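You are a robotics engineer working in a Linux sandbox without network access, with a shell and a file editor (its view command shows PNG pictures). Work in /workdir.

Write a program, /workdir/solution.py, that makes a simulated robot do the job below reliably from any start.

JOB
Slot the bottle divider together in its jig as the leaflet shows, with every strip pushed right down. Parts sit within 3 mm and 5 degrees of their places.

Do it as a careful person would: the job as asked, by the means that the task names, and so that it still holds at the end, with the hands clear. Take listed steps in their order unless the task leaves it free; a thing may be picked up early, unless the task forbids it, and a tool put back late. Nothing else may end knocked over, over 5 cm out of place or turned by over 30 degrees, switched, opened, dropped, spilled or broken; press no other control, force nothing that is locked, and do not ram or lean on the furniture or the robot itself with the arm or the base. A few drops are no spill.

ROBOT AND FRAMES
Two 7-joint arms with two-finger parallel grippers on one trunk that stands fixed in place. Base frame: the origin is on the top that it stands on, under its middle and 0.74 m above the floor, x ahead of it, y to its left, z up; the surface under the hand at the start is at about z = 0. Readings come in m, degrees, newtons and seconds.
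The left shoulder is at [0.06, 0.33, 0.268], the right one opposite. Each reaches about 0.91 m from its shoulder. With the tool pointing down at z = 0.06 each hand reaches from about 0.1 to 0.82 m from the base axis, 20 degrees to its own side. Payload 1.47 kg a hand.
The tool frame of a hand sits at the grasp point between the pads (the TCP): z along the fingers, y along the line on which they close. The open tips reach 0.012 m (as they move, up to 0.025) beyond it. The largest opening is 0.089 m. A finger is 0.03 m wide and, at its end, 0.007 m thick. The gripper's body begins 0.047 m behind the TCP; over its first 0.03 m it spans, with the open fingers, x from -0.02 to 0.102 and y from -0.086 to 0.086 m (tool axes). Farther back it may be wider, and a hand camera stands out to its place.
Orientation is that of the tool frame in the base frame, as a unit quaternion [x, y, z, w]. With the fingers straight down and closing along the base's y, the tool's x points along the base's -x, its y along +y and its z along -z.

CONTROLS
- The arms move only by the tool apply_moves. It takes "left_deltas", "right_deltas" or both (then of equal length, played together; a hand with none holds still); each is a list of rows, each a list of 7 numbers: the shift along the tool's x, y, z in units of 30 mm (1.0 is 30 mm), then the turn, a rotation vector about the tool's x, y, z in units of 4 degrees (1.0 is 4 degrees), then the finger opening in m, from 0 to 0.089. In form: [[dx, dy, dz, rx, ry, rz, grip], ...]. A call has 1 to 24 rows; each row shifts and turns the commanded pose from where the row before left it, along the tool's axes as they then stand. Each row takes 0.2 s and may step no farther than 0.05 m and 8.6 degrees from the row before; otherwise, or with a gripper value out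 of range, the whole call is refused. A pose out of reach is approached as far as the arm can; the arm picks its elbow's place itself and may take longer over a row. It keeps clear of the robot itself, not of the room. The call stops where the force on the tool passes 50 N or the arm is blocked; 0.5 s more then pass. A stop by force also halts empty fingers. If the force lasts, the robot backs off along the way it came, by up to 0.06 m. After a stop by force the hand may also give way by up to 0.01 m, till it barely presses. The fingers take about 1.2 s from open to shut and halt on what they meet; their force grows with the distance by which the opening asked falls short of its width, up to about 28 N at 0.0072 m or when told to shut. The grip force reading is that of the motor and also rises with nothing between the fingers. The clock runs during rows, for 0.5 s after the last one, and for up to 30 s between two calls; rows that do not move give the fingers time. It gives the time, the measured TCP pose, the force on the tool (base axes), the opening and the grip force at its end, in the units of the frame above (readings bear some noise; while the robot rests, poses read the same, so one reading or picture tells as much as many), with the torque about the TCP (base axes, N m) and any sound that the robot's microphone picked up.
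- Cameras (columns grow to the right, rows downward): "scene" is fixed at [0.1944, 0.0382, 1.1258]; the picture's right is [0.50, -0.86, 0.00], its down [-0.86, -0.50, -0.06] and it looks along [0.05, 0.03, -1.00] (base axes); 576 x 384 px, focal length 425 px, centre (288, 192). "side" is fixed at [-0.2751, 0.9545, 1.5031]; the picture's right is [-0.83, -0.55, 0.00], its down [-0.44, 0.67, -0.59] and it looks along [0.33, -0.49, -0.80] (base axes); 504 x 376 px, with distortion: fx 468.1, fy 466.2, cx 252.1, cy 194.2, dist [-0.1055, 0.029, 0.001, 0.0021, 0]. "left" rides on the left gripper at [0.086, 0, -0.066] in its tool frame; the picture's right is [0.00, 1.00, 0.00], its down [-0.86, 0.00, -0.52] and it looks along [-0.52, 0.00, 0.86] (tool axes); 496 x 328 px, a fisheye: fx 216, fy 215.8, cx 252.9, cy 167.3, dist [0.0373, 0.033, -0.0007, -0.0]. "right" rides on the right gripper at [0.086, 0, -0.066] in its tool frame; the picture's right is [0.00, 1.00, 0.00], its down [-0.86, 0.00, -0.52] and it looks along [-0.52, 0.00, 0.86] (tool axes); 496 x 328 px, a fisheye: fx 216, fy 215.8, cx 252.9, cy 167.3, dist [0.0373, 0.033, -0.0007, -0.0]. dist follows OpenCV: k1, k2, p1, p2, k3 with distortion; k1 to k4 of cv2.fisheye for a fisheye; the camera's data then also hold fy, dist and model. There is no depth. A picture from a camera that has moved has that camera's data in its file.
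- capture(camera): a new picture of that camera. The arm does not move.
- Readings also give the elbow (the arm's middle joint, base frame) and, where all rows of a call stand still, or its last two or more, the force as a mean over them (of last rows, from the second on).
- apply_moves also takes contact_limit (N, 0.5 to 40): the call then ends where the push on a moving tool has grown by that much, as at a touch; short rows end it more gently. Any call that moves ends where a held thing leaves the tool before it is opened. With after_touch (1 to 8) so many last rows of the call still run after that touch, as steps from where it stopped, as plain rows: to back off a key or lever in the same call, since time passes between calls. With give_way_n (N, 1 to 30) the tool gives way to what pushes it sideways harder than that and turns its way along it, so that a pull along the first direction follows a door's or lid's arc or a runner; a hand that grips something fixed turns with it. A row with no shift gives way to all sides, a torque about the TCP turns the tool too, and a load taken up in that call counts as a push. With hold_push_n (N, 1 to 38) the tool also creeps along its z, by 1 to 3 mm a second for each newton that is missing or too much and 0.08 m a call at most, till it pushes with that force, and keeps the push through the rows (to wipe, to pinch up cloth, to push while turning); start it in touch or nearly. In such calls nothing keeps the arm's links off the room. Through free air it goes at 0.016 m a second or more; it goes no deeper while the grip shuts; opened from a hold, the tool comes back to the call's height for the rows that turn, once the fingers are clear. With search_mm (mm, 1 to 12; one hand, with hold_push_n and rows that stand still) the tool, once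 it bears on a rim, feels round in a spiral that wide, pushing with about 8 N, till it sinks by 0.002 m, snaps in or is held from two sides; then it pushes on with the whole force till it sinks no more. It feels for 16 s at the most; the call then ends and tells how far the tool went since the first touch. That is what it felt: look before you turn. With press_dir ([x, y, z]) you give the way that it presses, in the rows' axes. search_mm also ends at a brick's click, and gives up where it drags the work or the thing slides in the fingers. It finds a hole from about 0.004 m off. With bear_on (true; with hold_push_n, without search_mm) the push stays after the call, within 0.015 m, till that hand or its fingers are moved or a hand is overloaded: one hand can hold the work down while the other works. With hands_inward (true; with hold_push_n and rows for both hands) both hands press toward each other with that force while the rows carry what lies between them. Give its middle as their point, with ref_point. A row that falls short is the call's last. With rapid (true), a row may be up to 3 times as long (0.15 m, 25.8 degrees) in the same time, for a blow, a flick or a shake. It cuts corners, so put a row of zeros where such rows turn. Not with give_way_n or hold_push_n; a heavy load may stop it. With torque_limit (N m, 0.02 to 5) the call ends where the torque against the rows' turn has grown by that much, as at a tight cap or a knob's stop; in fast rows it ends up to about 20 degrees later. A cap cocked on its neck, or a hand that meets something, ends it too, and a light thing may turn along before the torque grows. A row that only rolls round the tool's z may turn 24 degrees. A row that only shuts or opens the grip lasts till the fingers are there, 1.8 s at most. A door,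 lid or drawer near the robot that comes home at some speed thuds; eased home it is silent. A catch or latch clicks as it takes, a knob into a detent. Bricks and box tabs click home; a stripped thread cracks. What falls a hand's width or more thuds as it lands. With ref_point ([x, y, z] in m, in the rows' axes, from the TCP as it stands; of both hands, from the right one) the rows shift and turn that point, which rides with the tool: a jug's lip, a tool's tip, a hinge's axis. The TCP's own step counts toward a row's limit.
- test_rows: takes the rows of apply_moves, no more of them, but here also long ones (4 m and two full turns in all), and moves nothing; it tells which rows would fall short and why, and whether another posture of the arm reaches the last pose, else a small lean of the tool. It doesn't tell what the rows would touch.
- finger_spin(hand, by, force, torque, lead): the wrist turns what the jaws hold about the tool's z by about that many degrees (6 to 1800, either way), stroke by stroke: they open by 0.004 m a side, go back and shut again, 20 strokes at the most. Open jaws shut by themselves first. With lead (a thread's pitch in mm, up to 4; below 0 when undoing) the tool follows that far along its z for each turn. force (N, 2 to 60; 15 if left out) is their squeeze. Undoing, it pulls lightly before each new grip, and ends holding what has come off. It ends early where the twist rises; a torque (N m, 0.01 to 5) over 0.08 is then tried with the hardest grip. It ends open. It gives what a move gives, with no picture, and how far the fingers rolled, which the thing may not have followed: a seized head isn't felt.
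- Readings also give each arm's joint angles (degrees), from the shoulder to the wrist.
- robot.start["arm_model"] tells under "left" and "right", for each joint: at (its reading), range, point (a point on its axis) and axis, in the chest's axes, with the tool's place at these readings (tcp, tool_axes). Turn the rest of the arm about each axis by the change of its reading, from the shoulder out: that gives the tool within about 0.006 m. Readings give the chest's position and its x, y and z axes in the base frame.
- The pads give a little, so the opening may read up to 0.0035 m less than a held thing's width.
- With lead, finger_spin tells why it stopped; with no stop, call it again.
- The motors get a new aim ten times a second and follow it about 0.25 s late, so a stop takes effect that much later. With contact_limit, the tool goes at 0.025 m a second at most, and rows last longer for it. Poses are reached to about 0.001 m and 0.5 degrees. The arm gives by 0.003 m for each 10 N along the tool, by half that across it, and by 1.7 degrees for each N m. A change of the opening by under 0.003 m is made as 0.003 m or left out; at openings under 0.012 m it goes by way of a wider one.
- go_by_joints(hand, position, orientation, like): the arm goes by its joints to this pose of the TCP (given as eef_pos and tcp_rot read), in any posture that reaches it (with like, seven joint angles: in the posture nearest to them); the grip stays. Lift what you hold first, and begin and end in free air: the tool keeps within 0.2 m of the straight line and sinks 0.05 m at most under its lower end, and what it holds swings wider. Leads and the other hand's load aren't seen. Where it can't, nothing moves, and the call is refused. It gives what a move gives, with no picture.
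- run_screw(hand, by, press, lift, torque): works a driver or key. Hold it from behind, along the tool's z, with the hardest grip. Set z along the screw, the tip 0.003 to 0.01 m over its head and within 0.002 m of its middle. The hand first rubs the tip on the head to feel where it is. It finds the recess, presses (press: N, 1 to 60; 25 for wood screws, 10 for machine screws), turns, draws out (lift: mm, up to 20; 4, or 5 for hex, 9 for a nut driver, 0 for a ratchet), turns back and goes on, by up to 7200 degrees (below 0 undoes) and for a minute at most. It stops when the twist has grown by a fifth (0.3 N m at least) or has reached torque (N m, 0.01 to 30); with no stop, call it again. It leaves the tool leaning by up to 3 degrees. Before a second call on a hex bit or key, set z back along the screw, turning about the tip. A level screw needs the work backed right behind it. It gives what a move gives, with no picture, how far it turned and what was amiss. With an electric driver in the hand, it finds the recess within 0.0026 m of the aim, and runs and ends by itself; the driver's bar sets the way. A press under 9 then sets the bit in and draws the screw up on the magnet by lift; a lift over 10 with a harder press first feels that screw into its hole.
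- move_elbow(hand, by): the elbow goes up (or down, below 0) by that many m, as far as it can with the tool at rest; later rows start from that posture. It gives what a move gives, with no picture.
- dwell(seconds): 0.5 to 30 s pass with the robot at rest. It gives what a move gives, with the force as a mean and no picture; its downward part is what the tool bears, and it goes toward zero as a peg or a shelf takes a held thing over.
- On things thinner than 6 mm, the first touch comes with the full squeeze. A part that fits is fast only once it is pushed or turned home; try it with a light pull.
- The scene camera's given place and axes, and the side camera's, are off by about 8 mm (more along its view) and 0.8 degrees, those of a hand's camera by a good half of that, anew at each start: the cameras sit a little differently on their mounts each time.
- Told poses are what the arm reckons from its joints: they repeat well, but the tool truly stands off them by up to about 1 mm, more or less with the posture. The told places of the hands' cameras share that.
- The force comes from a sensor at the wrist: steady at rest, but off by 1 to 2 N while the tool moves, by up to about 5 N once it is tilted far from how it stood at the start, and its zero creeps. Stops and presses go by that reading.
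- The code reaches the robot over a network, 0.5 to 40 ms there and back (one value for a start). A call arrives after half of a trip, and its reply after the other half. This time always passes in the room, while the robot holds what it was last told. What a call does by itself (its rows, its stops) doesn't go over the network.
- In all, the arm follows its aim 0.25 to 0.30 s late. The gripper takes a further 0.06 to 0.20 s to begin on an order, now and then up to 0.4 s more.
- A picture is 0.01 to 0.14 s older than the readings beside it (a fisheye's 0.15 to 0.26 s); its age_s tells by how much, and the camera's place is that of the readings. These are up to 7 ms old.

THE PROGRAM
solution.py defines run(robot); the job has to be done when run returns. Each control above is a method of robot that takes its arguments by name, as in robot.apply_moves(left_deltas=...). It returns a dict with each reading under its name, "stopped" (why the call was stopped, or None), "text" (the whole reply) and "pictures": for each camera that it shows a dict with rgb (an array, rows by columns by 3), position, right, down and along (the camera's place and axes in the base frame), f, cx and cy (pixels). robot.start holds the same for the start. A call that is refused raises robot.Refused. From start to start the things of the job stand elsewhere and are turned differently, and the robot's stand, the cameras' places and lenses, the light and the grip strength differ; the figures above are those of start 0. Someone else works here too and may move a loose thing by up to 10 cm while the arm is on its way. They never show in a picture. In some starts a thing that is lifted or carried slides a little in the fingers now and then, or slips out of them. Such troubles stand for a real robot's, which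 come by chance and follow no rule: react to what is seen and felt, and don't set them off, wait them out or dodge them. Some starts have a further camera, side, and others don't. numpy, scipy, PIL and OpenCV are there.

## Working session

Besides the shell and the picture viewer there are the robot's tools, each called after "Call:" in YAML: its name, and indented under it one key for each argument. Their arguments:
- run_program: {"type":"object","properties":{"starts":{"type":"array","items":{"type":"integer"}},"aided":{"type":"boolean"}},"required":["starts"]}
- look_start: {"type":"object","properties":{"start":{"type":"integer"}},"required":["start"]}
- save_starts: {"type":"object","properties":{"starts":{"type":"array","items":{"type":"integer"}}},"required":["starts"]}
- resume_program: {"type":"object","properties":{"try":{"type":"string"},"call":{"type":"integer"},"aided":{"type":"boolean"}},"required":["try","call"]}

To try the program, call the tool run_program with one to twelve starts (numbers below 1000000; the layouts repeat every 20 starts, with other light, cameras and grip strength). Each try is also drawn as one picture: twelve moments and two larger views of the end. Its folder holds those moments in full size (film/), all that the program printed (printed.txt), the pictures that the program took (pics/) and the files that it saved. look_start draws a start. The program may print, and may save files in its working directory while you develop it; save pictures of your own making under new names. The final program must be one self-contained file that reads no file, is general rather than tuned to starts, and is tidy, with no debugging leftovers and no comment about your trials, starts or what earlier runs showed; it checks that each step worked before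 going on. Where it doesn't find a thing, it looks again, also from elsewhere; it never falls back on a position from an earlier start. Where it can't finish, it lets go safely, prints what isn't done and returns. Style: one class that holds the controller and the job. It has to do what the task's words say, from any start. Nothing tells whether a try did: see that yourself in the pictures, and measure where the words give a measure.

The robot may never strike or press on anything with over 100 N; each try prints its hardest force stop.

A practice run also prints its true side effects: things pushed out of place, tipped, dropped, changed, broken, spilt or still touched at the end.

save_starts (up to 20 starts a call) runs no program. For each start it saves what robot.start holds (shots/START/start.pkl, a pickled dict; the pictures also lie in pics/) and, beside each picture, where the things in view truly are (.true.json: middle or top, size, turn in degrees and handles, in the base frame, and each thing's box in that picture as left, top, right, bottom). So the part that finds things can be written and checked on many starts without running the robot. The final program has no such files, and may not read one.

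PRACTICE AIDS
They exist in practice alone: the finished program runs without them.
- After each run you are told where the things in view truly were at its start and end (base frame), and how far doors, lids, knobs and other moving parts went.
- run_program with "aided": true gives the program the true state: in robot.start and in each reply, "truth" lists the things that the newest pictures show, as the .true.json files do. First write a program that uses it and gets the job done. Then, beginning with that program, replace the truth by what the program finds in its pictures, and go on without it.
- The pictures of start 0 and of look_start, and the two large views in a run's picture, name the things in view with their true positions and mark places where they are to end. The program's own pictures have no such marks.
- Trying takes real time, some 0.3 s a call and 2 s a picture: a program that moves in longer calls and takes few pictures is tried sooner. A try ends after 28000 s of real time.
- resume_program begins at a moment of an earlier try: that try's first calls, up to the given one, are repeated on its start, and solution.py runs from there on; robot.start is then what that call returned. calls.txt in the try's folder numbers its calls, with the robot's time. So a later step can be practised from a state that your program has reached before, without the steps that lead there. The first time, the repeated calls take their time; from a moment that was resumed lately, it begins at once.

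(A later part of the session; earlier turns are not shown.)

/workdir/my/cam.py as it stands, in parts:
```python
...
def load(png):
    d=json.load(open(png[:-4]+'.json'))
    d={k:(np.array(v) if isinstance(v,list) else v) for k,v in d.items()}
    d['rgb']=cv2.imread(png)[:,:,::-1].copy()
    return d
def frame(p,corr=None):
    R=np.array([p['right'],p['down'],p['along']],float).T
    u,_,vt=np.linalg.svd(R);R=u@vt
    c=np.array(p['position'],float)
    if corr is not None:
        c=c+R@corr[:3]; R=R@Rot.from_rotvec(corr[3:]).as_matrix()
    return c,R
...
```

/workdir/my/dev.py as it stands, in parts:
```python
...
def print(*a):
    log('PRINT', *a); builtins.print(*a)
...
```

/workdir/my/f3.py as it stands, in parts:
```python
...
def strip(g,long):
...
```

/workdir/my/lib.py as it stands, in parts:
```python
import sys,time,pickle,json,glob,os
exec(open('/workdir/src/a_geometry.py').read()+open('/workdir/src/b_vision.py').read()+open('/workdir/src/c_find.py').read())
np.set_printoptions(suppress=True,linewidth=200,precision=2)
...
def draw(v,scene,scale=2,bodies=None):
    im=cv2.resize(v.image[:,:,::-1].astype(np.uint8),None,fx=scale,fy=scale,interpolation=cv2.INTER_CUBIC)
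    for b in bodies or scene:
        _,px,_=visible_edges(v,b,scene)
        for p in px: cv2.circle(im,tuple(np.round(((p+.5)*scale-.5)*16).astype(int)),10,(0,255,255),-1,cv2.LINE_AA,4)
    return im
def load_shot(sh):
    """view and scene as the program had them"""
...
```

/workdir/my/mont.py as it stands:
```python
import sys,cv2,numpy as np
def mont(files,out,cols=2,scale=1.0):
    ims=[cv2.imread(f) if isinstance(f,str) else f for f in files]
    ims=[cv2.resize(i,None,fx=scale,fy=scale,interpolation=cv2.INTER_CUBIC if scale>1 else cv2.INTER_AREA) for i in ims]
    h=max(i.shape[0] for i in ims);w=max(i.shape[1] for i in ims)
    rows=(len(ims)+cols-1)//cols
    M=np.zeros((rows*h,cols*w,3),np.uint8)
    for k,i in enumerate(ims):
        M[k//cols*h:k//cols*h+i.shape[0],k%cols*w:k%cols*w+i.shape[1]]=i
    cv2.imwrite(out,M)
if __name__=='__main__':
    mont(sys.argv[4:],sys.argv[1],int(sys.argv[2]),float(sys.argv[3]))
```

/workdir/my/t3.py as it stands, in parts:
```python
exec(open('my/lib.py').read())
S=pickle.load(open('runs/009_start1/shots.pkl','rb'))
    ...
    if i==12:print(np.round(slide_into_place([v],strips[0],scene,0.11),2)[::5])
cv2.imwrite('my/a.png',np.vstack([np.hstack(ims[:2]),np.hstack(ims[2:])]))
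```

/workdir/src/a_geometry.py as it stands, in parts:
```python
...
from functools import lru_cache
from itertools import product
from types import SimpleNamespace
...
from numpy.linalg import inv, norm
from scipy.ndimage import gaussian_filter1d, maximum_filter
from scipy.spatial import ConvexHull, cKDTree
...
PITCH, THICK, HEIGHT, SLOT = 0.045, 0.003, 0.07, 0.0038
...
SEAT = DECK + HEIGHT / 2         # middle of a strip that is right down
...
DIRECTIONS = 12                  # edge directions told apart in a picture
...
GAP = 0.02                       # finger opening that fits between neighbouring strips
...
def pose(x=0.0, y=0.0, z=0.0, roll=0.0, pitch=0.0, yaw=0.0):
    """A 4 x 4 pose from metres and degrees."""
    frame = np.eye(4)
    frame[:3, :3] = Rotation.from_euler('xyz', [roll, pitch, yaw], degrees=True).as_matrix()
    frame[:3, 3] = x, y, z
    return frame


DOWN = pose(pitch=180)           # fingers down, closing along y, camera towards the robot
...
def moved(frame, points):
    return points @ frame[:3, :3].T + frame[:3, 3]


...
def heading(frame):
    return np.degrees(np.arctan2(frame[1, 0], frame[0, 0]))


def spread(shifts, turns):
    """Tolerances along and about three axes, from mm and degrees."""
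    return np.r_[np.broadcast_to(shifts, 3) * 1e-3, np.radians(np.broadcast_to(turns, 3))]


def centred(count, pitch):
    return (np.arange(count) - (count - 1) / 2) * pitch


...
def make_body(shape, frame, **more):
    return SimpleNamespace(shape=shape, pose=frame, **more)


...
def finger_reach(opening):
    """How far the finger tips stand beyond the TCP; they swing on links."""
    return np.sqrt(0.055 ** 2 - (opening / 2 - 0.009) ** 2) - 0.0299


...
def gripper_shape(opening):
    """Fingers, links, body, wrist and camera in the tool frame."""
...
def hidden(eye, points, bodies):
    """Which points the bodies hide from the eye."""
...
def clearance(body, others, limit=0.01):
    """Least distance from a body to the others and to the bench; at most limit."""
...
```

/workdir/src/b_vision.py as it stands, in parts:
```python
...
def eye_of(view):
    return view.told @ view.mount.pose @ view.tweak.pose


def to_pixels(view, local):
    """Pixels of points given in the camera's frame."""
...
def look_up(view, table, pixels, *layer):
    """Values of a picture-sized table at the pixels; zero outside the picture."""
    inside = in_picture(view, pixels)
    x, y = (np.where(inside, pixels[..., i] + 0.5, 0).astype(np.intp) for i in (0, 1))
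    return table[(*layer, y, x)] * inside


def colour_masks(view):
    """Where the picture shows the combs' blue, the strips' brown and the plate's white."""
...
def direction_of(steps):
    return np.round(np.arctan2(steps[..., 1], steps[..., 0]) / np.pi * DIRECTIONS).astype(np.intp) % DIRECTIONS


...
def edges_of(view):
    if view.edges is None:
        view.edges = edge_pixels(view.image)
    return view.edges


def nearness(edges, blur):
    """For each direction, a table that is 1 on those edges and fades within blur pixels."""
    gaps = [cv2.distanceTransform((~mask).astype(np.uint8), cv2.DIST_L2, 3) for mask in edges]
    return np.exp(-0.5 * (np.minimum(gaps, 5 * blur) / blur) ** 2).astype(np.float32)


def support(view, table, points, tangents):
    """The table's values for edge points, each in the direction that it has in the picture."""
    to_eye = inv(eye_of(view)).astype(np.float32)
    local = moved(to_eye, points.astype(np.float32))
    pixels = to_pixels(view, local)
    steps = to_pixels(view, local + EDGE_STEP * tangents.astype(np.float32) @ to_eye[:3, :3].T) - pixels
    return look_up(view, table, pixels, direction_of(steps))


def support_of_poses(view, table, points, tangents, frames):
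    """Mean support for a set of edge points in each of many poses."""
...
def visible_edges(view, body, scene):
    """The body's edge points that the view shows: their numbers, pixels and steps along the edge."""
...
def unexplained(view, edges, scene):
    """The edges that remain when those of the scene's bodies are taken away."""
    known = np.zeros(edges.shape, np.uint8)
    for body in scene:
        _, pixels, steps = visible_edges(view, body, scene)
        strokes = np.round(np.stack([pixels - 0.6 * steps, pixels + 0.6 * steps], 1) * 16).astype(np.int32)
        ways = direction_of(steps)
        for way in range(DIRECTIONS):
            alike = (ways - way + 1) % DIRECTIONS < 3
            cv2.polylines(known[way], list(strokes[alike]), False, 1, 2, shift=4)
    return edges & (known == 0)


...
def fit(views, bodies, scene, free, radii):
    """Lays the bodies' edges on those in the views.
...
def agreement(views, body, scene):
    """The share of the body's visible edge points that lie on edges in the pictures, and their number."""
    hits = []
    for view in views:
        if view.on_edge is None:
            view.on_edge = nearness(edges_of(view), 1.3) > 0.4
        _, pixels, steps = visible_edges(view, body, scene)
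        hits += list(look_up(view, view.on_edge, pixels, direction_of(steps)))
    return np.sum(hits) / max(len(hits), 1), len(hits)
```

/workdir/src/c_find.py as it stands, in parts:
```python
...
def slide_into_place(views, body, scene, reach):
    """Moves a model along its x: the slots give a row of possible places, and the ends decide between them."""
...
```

```bash
cd /workdir && cat > my/t5.py <<'EOF'
exec(open('my/lib.py').read())
from mont import mont
ims=[]
for s in (21,23,30):
    D=pickle.load(open(f'runs/011_start{s}/drop.pkl','rb'))
    for i in (0,3,5):
        v,scene,strips=load_shot(D['shots'][i])
        e=unexplained(v,edges_of(v),scene);im=(v.image[:,:,::-1]).astype(np.uint8);im[e.any(0)]=(0,255,255)
        ims.append(im)
mont(ims,'my/a.png',3,1.25)
EOF
export OMP_NUM_THREADS=1; python3 my/t5.py
```

```text
(no output)
```

View /workdir/my/a.png

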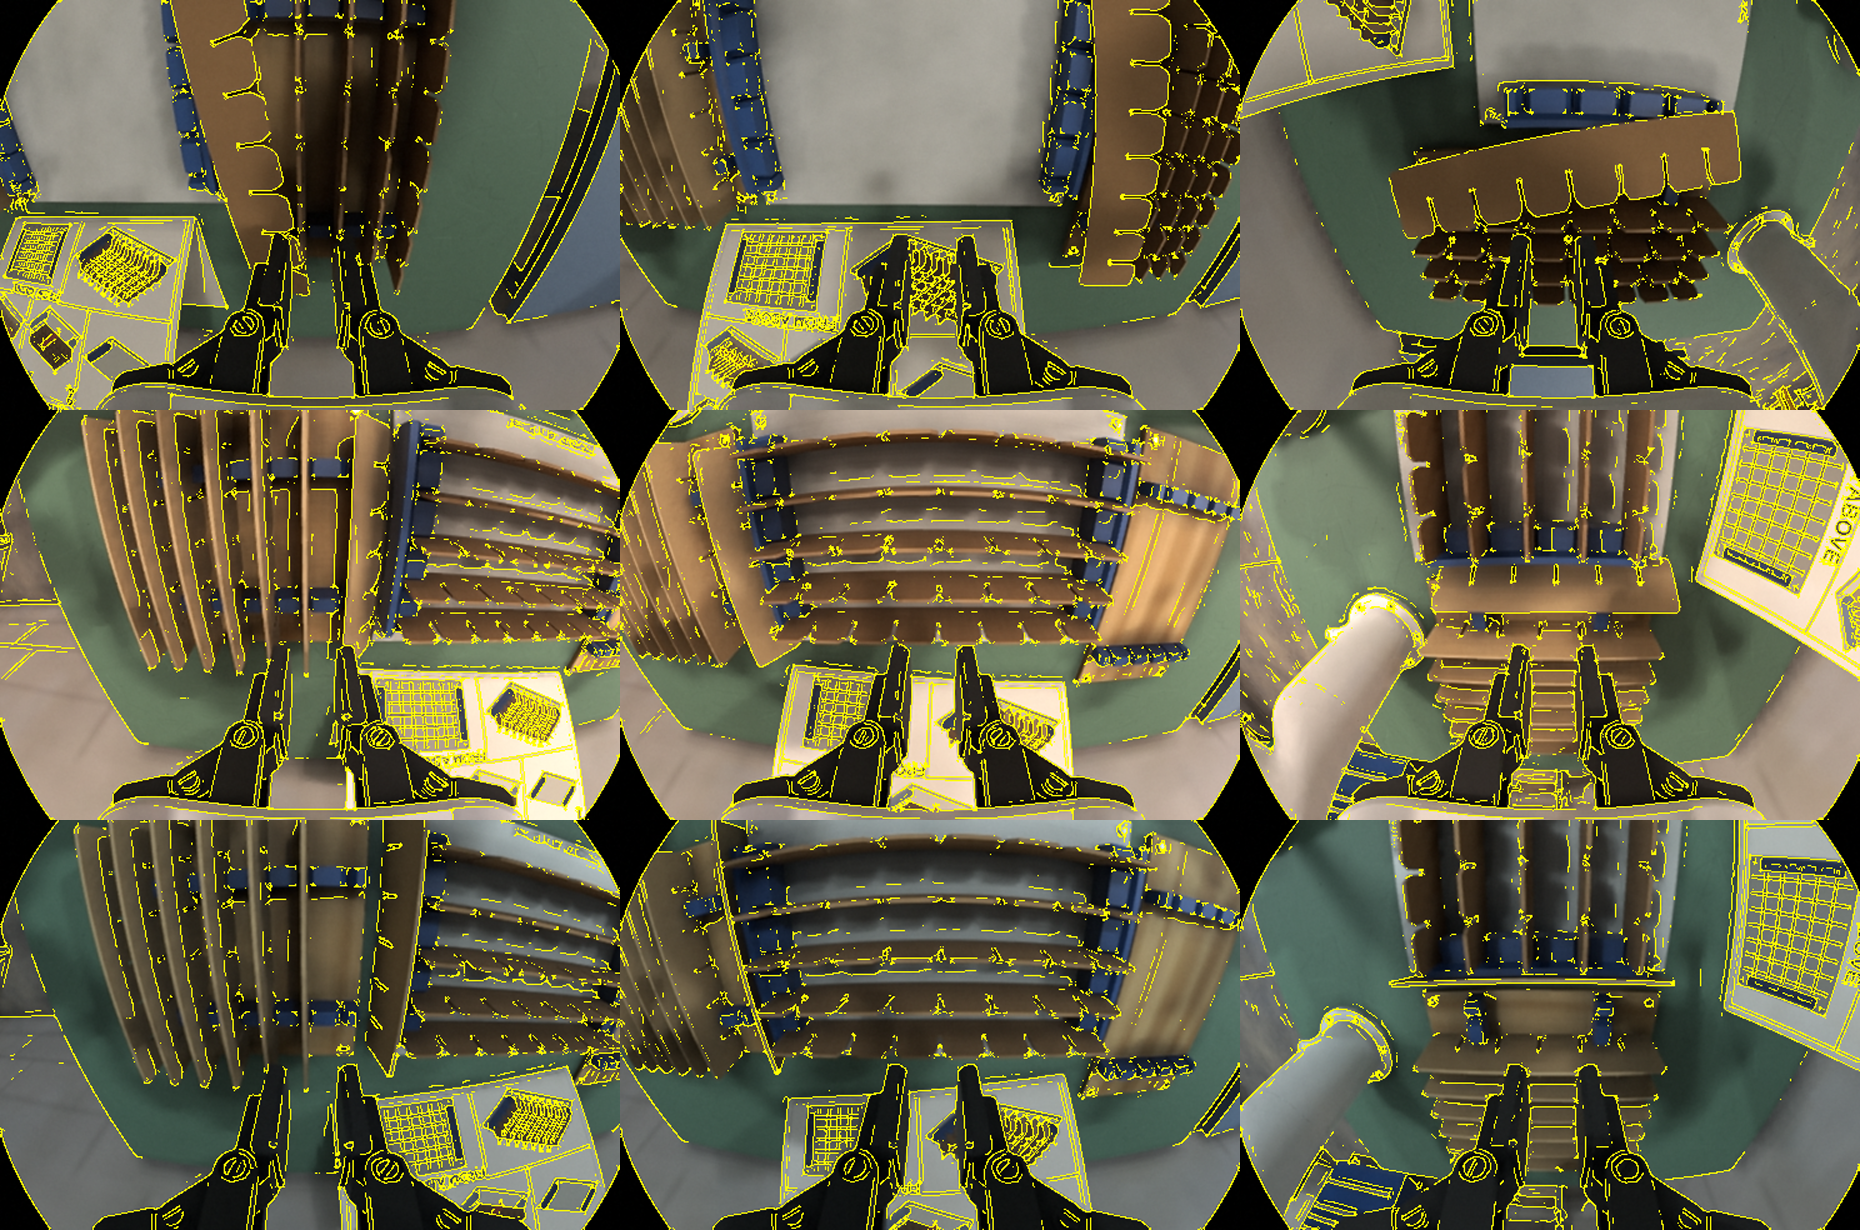

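```bash
cd /workdir && cat >> src/c_find.py <<'EOF'


def rays_of(view, pixels):
    """Unit rays, in the base frame, through pixels of a hand camera."""
    angles = np.linspace(0, 1.4, 200)
    lens = view.picture
    radii = to_pixels(view, np.c_[np.sin(angles), 0 * angles, np.cos(angles)])[:, 0] - lens['cx']
    offsets = (pixels - (lens['cx'], lens['cy'])) * (1, lens['f'] / lens.get('fy', lens['f'])) + 1e-6
    angle = np.interp(norm(offsets, axis=1), radii, angles)[:, None]
    return np.c_[unit(offsets) * np.sin(angle), np.cos(angle)] @ eye_of(view)[:3, :3].T


def sight_planes(view, edges, middle):
    """Normals of the planes through the eye that hold the longest straight edges near a spot."""
    y, x = np.nonzero(edges.any(0))
    angle = np.angle(edges[:, y, x].T @ np.exp(2j * np.pi * np.arange(DIRECTIONS) / DIRECTIONS)) / 2
    pixels, eye = np.c_[x, y], eye_of(view)[:3, 3]
    rays = rays_of(view, pixels)
    normals = unit(np.cross(rays, rays_of(view, pixels + np.c_[np.cos(angle), np.sin(angle)])))
    spots = eye + rays * ((SEAT - eye[2]) / np.minimum(rays[:, 2:], -0.05))
    wanted = (norm((spots - middle)[:, :2], axis=1) < 0.4) & ~hidden(eye, spots, view.masks)
    rays, normals = rays[wanted].astype(np.float32), normals[wanted].astype(np.float32)
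    if len(rays) < 20:
        return []
    first, second = np.random.default_rng(0).integers(len(rays), size=(2, 100000))
    planes = np.cross(rays[first], rays[second])
    apart, planes = norm(planes, axis=1) > 0.12, unit(planes)
    lined_up = np.minimum(*(np.abs((planes * normals[end]).sum(1)) for end in (first, second))) > 0.985
    planes = planes[apart & lined_up][:2500]
    members = (np.abs(planes @ rays.T) < 0.9 / view.picture['f']) & (np.abs(planes @ normals.T) > 0.97)
    found = []
    while len(found) < 12 and len(planes) and (counts := members.sum(1)).max() > 15:
        best = members[counts.argmax()].copy()
        found.append(np.linalg.svd(rays[best], full_matrices=False)[2][2].astype(float))
        members[:, best] = False
    return found


def straight_edges(views, tables, planes, middle, length):
    """Poses, with x along them, of the straight edges of this length that the views agree on best."""
    eyes = [eye_of(view)[:3, 3] for view in views]
    sheets = [(i, normal) for i, normals in enumerate(planes) for normal in normals]
    pairs = [(a, b) for a, b in combinations(sheets, 2) if a[0] != b[0] and abs(a[1] @ b[1]) < 0.97]
    if not pairs:
        return []
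    normals = np.array([[a[1], b[1]] for a, b in pairs])
    along = unit(np.cross(normals[:, 0], normals[:, 1]))
    levels = np.c_[[[normal @ eyes[i] for i, normal in pair] for pair in pairs], along @ middle]
    centres = np.linalg.solve(np.concatenate([normals, along[:, None]], 1), levels[..., None])[..., 0]
    points = centres[:, None] + centred(141, 0.005)[:, None] * along[:, None]
    evidence = np.mean([support(view, table, points, along[:, None]) for view, table in zip(views, tables)], 0)
    evidence[(points[..., 2] < -0.004) | (points[..., 2] > 0.2)] = -0.3
    scores = uniform_filter1d(evidence, round(length / 0.005), axis=1, mode='constant')
    found = []
    for line in np.argsort(-scores.max(1) * (np.abs(along[:, 2]) < 0.6))[:150]:
        centre = points[line, scores[line].argmax()]
        ends = centre + np.outer([-length / 2, length / 2], along[line])
        if len(found) < 6 and all(np.abs(moved(inv(other), ends)[:, 1:]).max() > 0.006 for other in found):
            found.append(pose(*centre, pitch=-np.degrees(np.arcsin(along[line, 2])),
                              yaw=np.degrees(np.arctan2(along[line, 1], along[line, 0]))))
    return found


def poses_on_edge(views, tables, strip, edge):
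    """Scores and poses of a strip that has one of its long edges on the given one."""
    shape = strip.shape
    rim = np.flatnonzero(shape.points[:, 1] > 0)[::2]
    rolls, shifts = np.arange(0, 360, 6), centred(41, 0.003)
    found = []
    for side in (-1, 1):
        frames = np.array([edge @ pose(roll=roll) @ pose(z=side * HEIGHT / 2) for roll in rolls])[:, None]
        frames = frames @ np.array([pose(shift) for shift in shifts])
        scores = sum(support_of_poses(view, table, shape.points[rim] * (1, 0, 1), shape.tangents[rim],
                                      frames.reshape(-1, 4, 4)) for view, table in zip(views, tables))
        scores = scores.reshape(frames.shape[:2]) / len(views)
        peaks = scores == maximum_filter(scores, 5, mode='wrap')
        found += zip(scores[peaks], frames[peaks])
    return sorted(found, key=lambda candidate: -candidate[0])


def find_strip(views, strip, scene, middle):
    """Finds the strip that the scene lacks, however it lies near a spot; tells whether it did."""
    news = [unexplained(view, edges_of(view), scene) & binary_dilation(colour_masks(view)['brown'], iterations=3)
            for view in views]
    tables = [nearness(edges, 1.8) for edges in news]
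    planes = [sight_planes(view, edges, middle) for view, edges in zip(views, news)]
    candidates = []
    for edge in straight_edges(views, tables, planes, middle, strip.kind.length):
        options = poses_on_edge(views, tables, strip, edge)[:60]
        candidates += islice((option for option in options
                              if clearance(make_body(strip.shape, option[1]), scene) > -0.006), 4)
    candidates.sort(key=lambda candidate: -candidate[0])

    def merit(frame):
        """Edge points that lie on new edges count for a pose, those on no edge at all against it."""
        strip.pose, total = frame, 0
        for view, table in zip(views, tables):
            _, pixels, steps = visible_edges(view, strip, scene + [strip])
            ways = direction_of(steps)
            total += np.sum(look_up(view, table, pixels, ways) > 0.6)
            total -= np.sum(~look_up(view, on_edge(view), pixels, ways))
        return total

    def settled(frame, radii):
        strip.pose = frame
        fit(views, [strip], scene + [strip], [(strip, spread(10, 10))], radii)
        return strip.pose

    if not candidates:
        return False
    best = max((settled(frame, (4, 2.5)) for _, frame in candidates[:8]), key=merit)
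    variants = [best] + [best @ pose(x) for x in (-PITCH, PITCH)] + [best @ pose(0, y) for y in (-THICK, THICK)]
    strip.pose = best = max((settled(frame, (2, 1.5)) for frame in variants), key=merit)
    return merit(best)
EOF
python3 - <<'EOF'
p='/workdir/src/a_geometry.py'
s=open(p).read()
s=s.replace("from itertools import product","from itertools import combinations, islice, product")
s=s.replace("from scipy.ndimage import gaussian_filter1d, maximum_filter","from scipy.ndimage import binary_dilation, gaussian_filter1d, maximum_filter, uniform_filter1d")
s=s.replace('''def centred(count, pitch):''','''def unit(vectors):
    return vectors / (norm(vectors, axis=-1, keepdims=True) + 1e-12)


def centred(count, pitch):''')
open(p,'w').write(s)
p='/workdir/src/b_vision.py'
s=open(p).read()
s=s.replace('''        if view.on_edge is None:
            view.on_edge = nearness(edges_of(view), 1.3) > 0.4
''','').replace("look_up(view, view.on_edge,","look_up(view, on_edge(view),")
s=s.replace('''def support(view, table''','''def on_edge(view):
    if view.on_edge is None:
        view.on_edge = nearness(edges_of(view), 1.3) > 0.4
    return view.on_edge


def support(view, table''',1)
s=s.replace("False, 1, 2, shift=4)","False, 1, 3, shift=4)")
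open(p,'w').write(s)
EOF
cat > my/t6.py <<'EOF'
exec(open('my/lib.py').read())
from mont import mont
ims=[]
for f in sys.argv[1:]:
    D=pickle.load(open(f,'rb'))
    if not D['truth']:continue
    L=[load_shot(sh) for sh in D['shots'] if sh['camera']!='scene']
    views=[l[0] for l in L];_,scene,strips=L[0];strip=[s for s in strips if s.state=='lost'][0]
    t=time.time();m=find_strip(views,strip,scene,np.r_[D['spot'][:2],SEAT]);t=time.time()-t
    T=D['truth'][0]
    print(f,'merit',m,'agree %.2f %d'%agreement(views,strip,scene+[strip]),'err',np.round((strip.pose[:3,3]-T['centre'])*1e3,1),'tilt %.1f'%np.degrees(np.arccos(strip.pose[2,2])),T['tilt'],'yaw %.1f'%heading(strip.pose),T['yaw'],'clear %.1f'%(clearance(strip,scene)*1e3),'t %.1f'%t,flush=True)
    ims.append(draw(views[5],scene+[strip],1,[strip]))
mont(ims,'my/a.png',4,1)
EOF
export OMP_NUM_THREADS=1; python3 my/t6.py runs/011_start{20,21,22,23,24,25,28,29,30,31}/drop.pkl
```

```text
runs/011_start20/drop.pkl merit 1007 agree 0.90 1493 err [-1.1 -0.2 -0.3] tilt 36.0 34 yaw 180.0 0.0 clear -1.1 t 6.6
runs/011_start21/drop.pkl merit 1956 agree 0.97 2665 err [-0.1 -0.6  0.4] tilt 71.2 72 yaw -169.7 10.0 clear -0.1 t 7.1
runs/011_start22/drop.pkl merit 1233 agree 0.89 1818 err [-1.   0.4  1.5] tilt 0.1 0 yaw 0.0 0.0 clear -0.3 t 6.3
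runs/011_start23/drop.pkl merit 1105 agree 0.91 1605 err [-0.3 -0.9 -0.1] tilt 34.9 34 yaw -179.9 0.0 clear -1.4 t 6.4
runs/011_start24/drop.pkl merit 1308 agree 0.90 1823 err [ 0.4 -0.2  0.3] tilt 0.3 0 yaw -179.9 0.0 clear -0.3 t 6.2
runs/011_start25/drop.pkl merit 46 agree 0.53 973 err [234.1 -20.4 -29.5] tilt 89.2 0 yaw -33.5 0.0 clear -18.3 t 7.0
runs/011_start28/drop.pkl merit 1107 agree 0.85 1775 err [-0.8  0.3  0.7] tilt 0.3 0 yaw -0.0 0.0 clear -0.1 t 7.1
runs/011_start29/drop.pkl merit 1077 agree 0.88 1788 err [-0.3  0.1  0.8] tilt 0.2 0 yaw -180.0 0.0 clear -0.1 t 8.1
runs/011_start30/drop.pkl merit 247 agree 0.65 1653 err [ -3.9 -12.7   7.5] tilt 38.3 12 yaw 179.6 0.0 clear -4.2 t 9.3
runs/011_start31/drop.pkl merit 552 agree 0.80 1244 err [ -0.8 -24.8   9.1] tilt 45.9 1 yaw -179.9 0.0 clear -1.4 t 9.8
```

```bash
cd /workdir && cat > my/t7.py <<'EOF'
exec(open('my/lib.py').read())
from mont import mont
def P(frame): return np.round(np.r_[frame[:3,3]*1e3,Rotation.from_matrix(frame[:3,:3]).as_euler('xyz',degrees=True)],1)
ims=[]
for f in sys.argv[1:]:
    D=pickle.load(open(f,'rb'))
    L=[load_shot(sh) for sh in D['shots'] if sh['camera']!='scene']
    views=[l[0] for l in L];_,scene,strips=L[0];strip=[s for s in strips if s.state=='lost'][0]
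    print(f,D['truth'][0]['centre'],D['truth'][0]['tilt'],D['spot']);middle=np.r_[D['spot'][:2],SEAT]
    news = [unexplained(view, edges_of(view), scene) & binary_dilation(colour_masks(view)['brown'], iterations=3) for view in views]
    tables = [nearness(edges, 1.8) for edges in news]
    planes = [sight_planes(view, edges, middle) for view, edges in zip(views, news)]
    for edge in straight_edges(views, tables, planes, middle, strip.kind.length):
        o=poses_on_edge(views, tables, strip, edge)
        print(' edge',P(edge),[(round(s,2),P(p)[3]) for s,p in o[:4]])
    for i in (0,3,5):
        im=(views[i].image[:,:,::-1]).astype(np.uint8);im[news[i].any(0)]=(0,255,255);ims.append(im)
mont(ims,'my/a.png',3,1.25)
EOF
export OMP_NUM_THREADS=1; python3 my/t7.py runs/011_start{25,30,31}/drop.pkl | sed 's/np.float[0-9]*//g'
```

```text
runs/011_start25/drop.pkl [0.33, -0.11, 0.082] 0 [ 0.35 -0.02  0.17]
 edge [ 334.2 -111.4  116.4    0.     0.5    0.2] [((0.41), (-54.0)), ((0.4), (126.0)), ((0.39), (-54.0)), ((0.38), (0.0))]
 edge [543.2 -62.5  67.7   0.  -32.4 148.2] [((0.49), (150.0)), ((0.48), (-90.0)), ((0.47), (102.0)), ((0.46), (102.0))]
 edge [527.  -83.9  66.7   0.  -32.6 143.5] [((0.53), (90.0)), ((0.52), (90.0)), ((0.51), (90.0)), ((0.51), (-78.0))]
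 edge [556.6 -53.1  65.1   0.   32.2 -29.3] [((0.53), (84.0)), ((0.52), (78.0)), ((0.52), (-96.0)), ((0.5), (84.0))]
 edge [537.3 -74.2  65.7   0.   32.6 -34.1] [((0.51), (-90.0)), ((0.5), (78.0)), ((0.5), (-96.0)), ((0.49), (-96.0))]
 edge [555.2 -81.6  75.1  -0.   31.3 -32.5] [((0.54), (-150.0)), ((0.54), (-150.0)), ((0.53), (-150.0)), ((0.53), (-150.0))]
runs/011_start30/drop.pkl [0.327, -0.222, 0.035] 12 [ 0.35 -0.16  0.16]
 edge [ 326.  -212.5   67.5    0.    -0.2  179.8] [((0.46), (42.0)), ((0.43), (-138.0)), ((0.42), (42.0)), ((0.38), (36.0))]
 edge [ 325.8 -212.3   73.3    0.     0.3  179.8] [((0.44), (36.0)), ((0.41), (-144.0)), ((0.4), (36.0)), ((0.38), (-144.0))]
 edge [ 331.1 -220.1   57.6    0.    -0.4    0.1] [((0.44), (-42.0)), ((0.43), (138.0)), ((0.4), (-42.0)), ((0.4), (-42.0))]
 edge [ 326.  -225.8   49.9    0.     0.1  179.9] [((0.43), (42.0)), ((0.42), (-138.0)), ((0.4), (42.0)), ((0.39), (-138.0))]
 edge [ 331.1 -207.9   79.5    0.     0.    -0.1] [((0.39), (-36.0)), ((0.38), (144.0)), ((0.36), (-36.0)), ((0.35), (-36.0))]
 edge [ 335.9 -239.3   39.9    0.     0.1   -0.2] [((0.38), (144.0)), ((0.38), (138.0)), ((0.38), (-36.0)), ((0.36), (144.0))]
runs/011_start31/drop.pkl [0.33, -0.037, 0.075] 1 [0.35 0.01 0.17]
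 edge [328.2 -37.6 110.2   0.    0.  179.9] [((0.46), (42.0)), ((0.45), (42.0)), ((0.45), (42.0)), ((0.43), (24.0))]
 edge [333.2 -40.3 104.1   0.   -0.3   0.2] [((0.42), (-48.0)), ((0.4), (-48.0)), ((0.39), (-48.0)), ((0.38), (-24.0))]
 edge [ 570.8 -127.8   55.3    0.    27.9  -66.3] [((0.53), (-102.0)), ((0.52), (-102.0)), ((0.52), (66.0)), ((0.51), (-102.0))]
 edge [ 560.2 -126.4   60.     0.    27.6  -67.9] [((0.52), (-102.0)), ((0.52), (66.0)), ((0.52), (-102.0)), ((0.51), (66.0))]
 edge [ 576.5 -116.4   57.8   -0.   -28.1  115.4] [((0.52), (156.0)), ((0.52), (-60.0)), ((0.51), (-60.0)), ((0.51), (156.0))]
 edge [ 570.6 -172.7   70.6    0.   -34.7  138.2] [((0.6), (162.0)), ((0.6), (162.0)), ((0.59), (162.0)), ((0.59), (162.0))]
```

View /workdir/my/a.png

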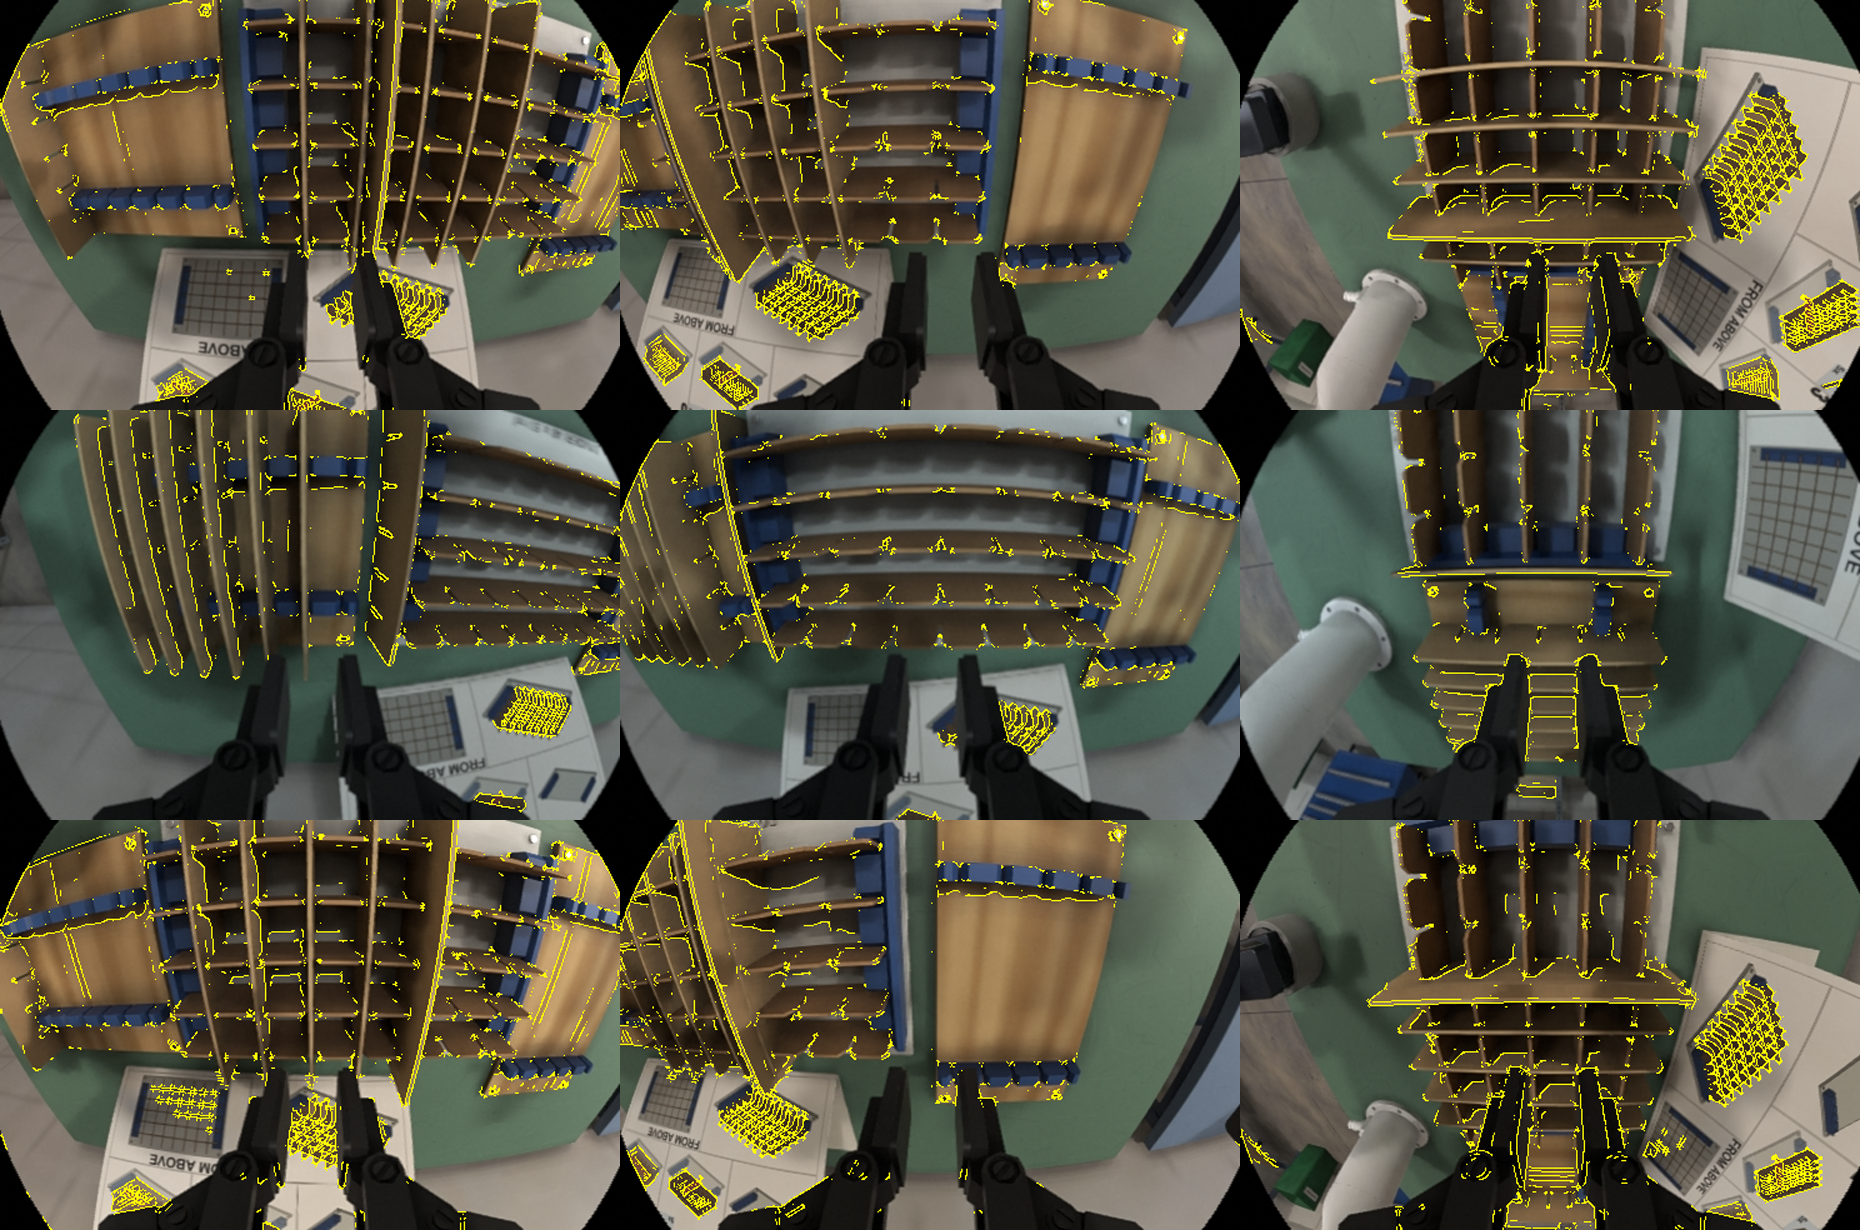

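```bash
cd /workdir && python3 - <<'EOF'
p='/workdir/src/c_find.py'
s=open(p).read()
a=s.index("def poses_on_edge(")
s=s[:a]+'''def poses_on_edge(views, tables, strip, edge):
    """Scores and poses of a strip that has one of its long edges on the given one, the best first."""
    rim = np.flatnonzero(strip.shape.points[:, 1] > 0)[::2]
    points, tangents = strip.shape.points[rim] * (1, 0, 1), strip.shape.tangents[rim]
    shifts = np.array([pose(shift) for shift in centred(41, 0.003)])
    found = []
    for side in (-1, 1):
        turns = np.array([edge @ pose(roll=roll) @ pose(z=-side * HEIGHT / 2) for roll in range(0, 360, 6)])
        on_line = side * points[:, 2] > HEIGHT / 2 - 0.001
        scores = 0
        for view, table in zip(views, tables):
            # Seen edge-on, all of a strip falls on that one line, which says nothing for the pose.
            face_on = np.minimum(np.abs(turns[:, :3, 1] @ unit(eye_of(view)[:3, 3] - edge[:3, 3])) / 0.35, 1)
            line = support_of_poses(view, table, points[on_line], tangents[on_line], turns[0] @ shifts)
            rest = support_of_poses(view, table, points[~on_line], tangents[~on_line],
                                    (turns[:, None] @ shifts).reshape(-1, 4, 4)).reshape(len(turns), -1)
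            scores += 0.4 * line + rest * face_on[:, None] ** 2
        found += [(scores[i, j], turns[i] @ shifts[j]) for i, j in np.argwhere(scores == maximum_filter(scores, 5))]
    return sorted(found, key=lambda candidate: -candidate[0])


def new_edges(view, scene):
    """Edges of something brown that the scene doesn't explain, but for those in close print."""
    edges = unexplained(view, edges_of(view), scene) & binary_dilation(colour_masks(view)['brown'], iterations=3)
    crowded = cv2.blur(edges.any(0).astype(np.float32), (15, 15)) > 0.27
    return edges & ~binary_dilation(crowded, iterations=4)


def find_strip(views, strip, scene, middle):
    """Fits the strip that the scene lacks, however it lies near a spot; returns the weight of the evidence."""
    news = [new_edges(view, scene) for view in views]
    tables = [nearness(edges, 1.8) for edges in news]
    planes = [sight_planes(view, edges, middle) for view, edges in zip(views, news)]
    candidates = []
    for edge in straight_edges(views, tables, planes, middle, strip.kind.length):
        options = poses_on_edge(views, tables, strip, edge)[:80]
        candidates += islice((option for option in options
                              if clearance(make_body(strip.shape, option[1]), scene) > -0.006), 5)
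    candidates.sort(key=lambda candidate: -candidate[0])

    def merit(frame):
        """Stretches of outline that lie on new edges count for a pose, those on no edge at all against it."""
        strip.pose, total = frame, 0
        for view, table in zip(views, tables):
            _, pixels, steps = visible_edges(view, strip, scene + [strip])
            apart = np.unique(pixels // 3, axis=0, return_index=True)[1]
            pixels, ways = pixels[apart], direction_of(steps[apart])
            total += np.sum(look_up(view, table, pixels, ways) > 0.6)
            total -= np.sum(~look_up(view, on_edge(view), pixels, ways))
        return total / len(views)

    def settled(frame, radii):
        strip.pose = frame
        fit(views, [strip], scene + [strip], [(strip, spread(10, 10))], radii)
        return strip.pose

    if not candidates:
        return 0
    best = max((settled(frame, (4, 2.5)) for _, frame in candidates[:12]), key=merit)
    variants = [np.eye(4), pose(PITCH), pose(-PITCH), pose(0, THICK), pose(0, -THICK), pose(roll=180)]
    return merit(max((settled(best @ variant, (2, 1.5)) for variant in variants), key=merit))
'''
open(p,'w').write(s)
EOF
export OMP_NUM_THREADS=1; python3 my/t6.py runs/011_start{20,21,22,23,24,25,28,29,30,31}/drop.pkl; python3 -c "
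import pickle
a=pickle.load(open('shots/0/start.pkl','rb'))['arm_model']
for h in ('left','right'):print(h,[(j['at'],j['range']) for j in a[h]['joints']] if 'joints' in a[h] else a[h])"
```

```text
runs/011_start20/drop.pkl merit 89.57142857142857 agree 0.90 1493 err [-1.1 -0.2 -0.3] tilt 36.0 34 yaw 180.0 0.0 clear -1.1 t 10.7
runs/011_start21/drop.pkl merit 187.28571428571428 agree 0.97 2665 err [-0.1 -0.6  0.4] tilt 71.2 72 yaw -169.7 10.0 clear -0.1 t 11.4
runs/011_start22/drop.pkl merit 117.85714285714286 agree 0.89 1818 err [-1.   0.4  1.5] tilt 0.1 0 yaw 0.0 0.0 clear -0.3 t 10.6
runs/011_start23/drop.pkl merit 92.14285714285714 agree 0.91 1587 err [-0.3 -1.  -0.3] tilt 35.3 34 yaw -179.9 0.0 clear -1.1 t 10.5
runs/011_start24/drop.pkl merit 126.71428571428571 agree 0.90 1824 err [ 0.4 -0.2  0.3] tilt 0.3 0 yaw -179.9 0.0 clear -0.3 t 10.6
runs/011_start25/drop.pkl merit 87.57142857142857 agree 0.87 1435 err [ 0.1  0.2 -0.3] tilt 0.2 0 yaw 0.1 0.0 clear -0.0 t 11.1
runs/011_start28/drop.pkl merit 109.14285714285714 agree 0.85 1776 err [-0.8  0.3  0.7] tilt 0.3 0 yaw 180.0 0.0 clear -0.1 t 10.1
runs/011_start29/drop.pkl merit 96.14285714285714 agree 0.88 1788 err [-0.3  0.1  0.8] tilt 0.2 0 yaw -180.0 0.0 clear -0.1 t 10.5
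runs/011_start30/drop.pkl merit 72.42857142857143 agree 0.89 1261 err [-1.   0.5 -0.3] tilt 12.6 12 yaw 179.9 0.0 clear -0.7 t 10.1
runs/011_start31/drop.pkl merit 64.71428571428571 agree 0.81 1105 err [ 5.6 -1.9  0.2] tilt 4.8 1 yaw -0.0 0.0 clear -1.0 t 8.6
left {'at': [64.08, -44.92, -35.57, 125.75, -24.26, 93.02, -144.11], 'range': [[-175.0, 175.0], [-116.0, 118.0], [-175.0, 175.0], [-3.0, 181.0], [-175.0, 175.0], [-95.0, 178.0], [-175.0, 175.0]], 'point': [[0.06, 0.33, 0.0], [0.06, 0.33, 0.0], [-0.0304, 0.5161, 0.2075], [0.0103, 0.5022, 0.2377], [0.3031, 0.3298, 0.3261], [0.3031, 0.3298, 0.3261], [0.3646, 0.2853, 0.2291]], 'axis': [[0.0, 0.0, -1.0], [0.8994, 0.4371, 0.0], [0.3086, -0.635, -0.7081], [0.5515, 0.726, -0.4107], [-0.8092, 0.5851, -0.0523], [0.586, 0.8103, -0.0004], [0.0005, 0.0001, 1.0]], 'slides': [False, False, False, False, False, False, False], 'tcp': [0.3646, 0.2853, 0.0793], 'tool_axes': [[-1.0, -0.0004, 0.0005], [-0.0004, 1.0, -0.0001], [-0.0005, -0.0001, -1.0]]}
right {'at': [42.75, -13.18, -4.07, 113.21, -1.03, 79.83, -141.02], 'range': [[-175.0, 175.0], [-116.0, 118.0], [-175.0, 175.0], [-3.0, 181.0], [-175.0, 175.0], [-95.0, 178.0], [-175.0, 175.0]], 'point': [[0.06, -0.33, 0.0], [0.06, -0.33, 0.0], [0.0109, -0.3754, 0.2853], [0.0509, -0.3435, 0.2973], [0.3245, -0.124, 0.3138], [0.3245, -0.124, 0.3138], [0.3838, -0.0762, 0.2169]], 'axis': [[0.0, 0.0, 1.0], [-0.6788, 0.7344, 0.0], [-0.1675, -0.1548, 0.9736], [-0.6263, 0.7794, 0.0162], [0.7658, 0.6189, -0.1746], [-0.6288, 0.7776, -0.0015], [0.0024, 0.0001, -1.0]], 'slides': [False, False, False, False, False, False, False], 'tcp': [0.3842, -0.0762, 0.0671], 'tool_axes': [[-1.0, 0.0004, -0.0024], [0.0004, 1.0, 0.0001], [0.0024, 0.0001, -1.0]]}
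```

```bash
cd /workdir && python3 - <<'EOF'
p='/workdir/src/c_find.py'
s=open(p).read()
s=s.replace('''    best = max((settled(frame, (4, 2.5)) for _, frame in candidates[:12]), key=merit)
    variants = [np.eye(4), pose(PITCH), pose(-PITCH), pose(0, THICK), pose(0, -THICK), pose(roll=180)]
    return merit(max((settled(best @ variant, (2, 1.5)) for variant in variants), key=merit))
''','''    strip.pose = best = max((settled(frame, (4, 2.5)) for _, frame in candidates[:12]), key=merit)
    slide_into_place(views, strip, scene + [strip], 0.06)
    variants = [best] + [strip.pose @ way for way in (pose(), pose(0, THICK), pose(0, -THICK), pose(roll=180))]
    return merit(max((settled(frame, (2, 1.5)) for frame in variants), key=merit))


def face_grips(side):
    """Grips by the faces, over the edge that is at the side frame's top."""
    tilt = np.degrees(np.arctan2(side[2, 1], side[2, 2]))
    for along, overlap, lean, aside, opening in product(PITCH * np.array([0.5, -0.5, 1.5, -1.5]), (0.036, 0.025, 0.015),
                                                        (0, -11, 11, -22, 22), (0, -0.004, 0.004), (GAP, 0.013, 0.032)):
        reach = finger_reach(THICK)
        grasp = pose(along, aside, HEIGHT / 2 - overlap / 2, roll=lean) @ pose(z=reach - overlap / 2) @ DOWN
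        cost = (max(abs(tilt + lean) - 20, 0) / 30 + abs(lean) / 20 + (0.036 - overlap) * 50 + abs(aside) * 100
                + abs(along) * 8 + 0.3 * (opening != GAP))
        if abs(tilt + lean) < 60:
            yield SimpleNamespace(tool=side @ grasp, opening=opening, shut=0.0, cost=cost,
                                  held=side @ pose(along, 0, HEIGHT / 2 - overlap + reach) @ DOWN)


def edge_grips(side):
    """Grips across the whole width, over the face that is at the side frame's top."""
    tilt = np.degrees(np.arctan2(side[2, 1], side[2, 2]))
    for along, depth, lean, margin in product(centred(13, 0.0075), (0.008, 0.001), (0, -10, 10, -20, 20), (0.011, 0.007)):
        width, drop = HEIGHT * np.cos(np.radians(lean)), HEIGHT / 2 * abs(np.sin(np.radians(lean)))
        tool = side @ pose(along, roll=lean) @ pose(z=finger_reach(width + margin) + THICK / 2 - drop - depth) @ DOWN
        cost = 2.5 + abs(tilt + lean) / 60 + abs(lean) / 15 + abs(along) * 20 + 0.5 * (depth < 0.005) + 0.3 * (margin < 0.01)
        if abs(tilt + lean) < 45:
            yield SimpleNamespace(tool=tool, opening=width + margin, shut=width - 0.008, cost=cost, held=tool)


def plan_grip(strip, obstacles):
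    """The cheapest grip on the strip, as it lies, for which the gripper has room; None if there is none."""
    grips = [*face_grips(strip.pose), *edge_grips(strip.pose @ pose(roll=90)), *edge_grips(strip.pose @ pose(roll=-90))]
    for grip in face_grips(strip.pose @ pose(roll=180)):
        grip.cost += 3
        grips.append(grip)
    best = None
    for grip in sorted(grips, key=lambda grip: grip.cost):
        if best and grip.cost > best.cost:
            break
        room, shape = 0.003, gripper_shape(round(grip.opening, 3))
        for turn, back, up in product((0, 180), (0, 0.025, 0.05), (0,)):
            room = min(room, clearance(make_body(shape, pose(z=up) @ grip.tool @ pose(z=-back, yaw=turn)), obstacles + [strip], 0.003))
            if room < 0.001:
                break
        grip.cost += (0.003 - room) * 700
        if room >= 0.001 and (not best or grip.cost < best.cost):
            best = grip
    return best
''')
open(p,'w').write(s)
EOF
cat > my/t8.py <<'EOF'
exec(open('my/lib.py').read())
def P(frame): return np.round(np.r_[frame[:3,3]*1e3,Rotation.from_matrix(frame[:3,:3]).as_euler('xyz',degrees=True)],1)
for f in sys.argv[1:]:
    D=pickle.load(open(f,'rb'))
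    L=[load_shot(sh) for sh in D['shots'] if sh['camera']!='scene']
    views=[l[0] for l in L];_,scene,strips=L[0];strip=[s for s in strips if s.state=='lost'][0]
    m=find_strip(views,strip,scene,np.r_[D['spot'][:2],SEAT])
    t=time.time();g=plan_grip(strip,scene)
    print(f,round(m),P(strip.pose),np.round((strip.pose[:3,3]-D['truth'][0]['centre'])*1e3,1),'->',g and (P(g.tool@DOWN),g.opening,g.shut,round(g.cost,2)),round(time.time()-t,1))
EOF
export OMP_NUM_THREADS=1; python3 my/t8.py runs/011_start{20,21,22,25,30,31}/drop.pkl | sed 's/np.float[0-9]*//g'
```

```text
runs/011_start20/drop.pkl 90 [ 288.9 -143.2   29.7  -36.     0.1  180. ] [-1.1 -0.2 -0.3] -> None 2.3
runs/011_start21/drop.pkl 187 [ 378.9  193.4   66.4   71.2    3.4 -169.7] [-0.1 -0.6  0.4] -> (array([ 378.9,  188.2,   81.2,  -18.8,    3.4, -169.7]), (0.081), (0.062000000000000006), (3.56)) 0.4
runs/011_start22/drop.pkl 118 [ 335.  -460.6   48.5    0.1   -0.1    0. ] [-1.   0.4  1.5] -> (array([ 357.5, -460.6,   72.1,    0.1,   -0.1,    0. ]), 0.02, 0.0, (0.18)) 0.1
runs/011_start25/drop.pkl 88 [ 330.1 -109.8   81.7    0.     0.2    0.1] [ 0.1  0.2 -0.3] -> (array([ 352.7, -109.8,  105.2,    0. ,    0.2,    0.1]), 0.032, 0.0, (0.48)) 0.2
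runs/011_start30/drop.pkl 72 [ 326.  -221.5   34.7   12.6    0.4  179.9] [-1.   0.5 -0.3] -> (array([ 348.2, -211.8,   78.4,   12.6,    0.4,  179.9]), 0.02, 0.0, (2.18)) 1.6
runs/011_start31/drop.pkl 76 [329.7 -38.8  75.2  -4.7  -0.1  -0. ] [-0.3 -1.8  0.2] -> (array([352.2, -36.9,  98.8,  -4.7,  -0.1,  -0. ]), 0.02, 0.0, (0.18)) 0.1
```

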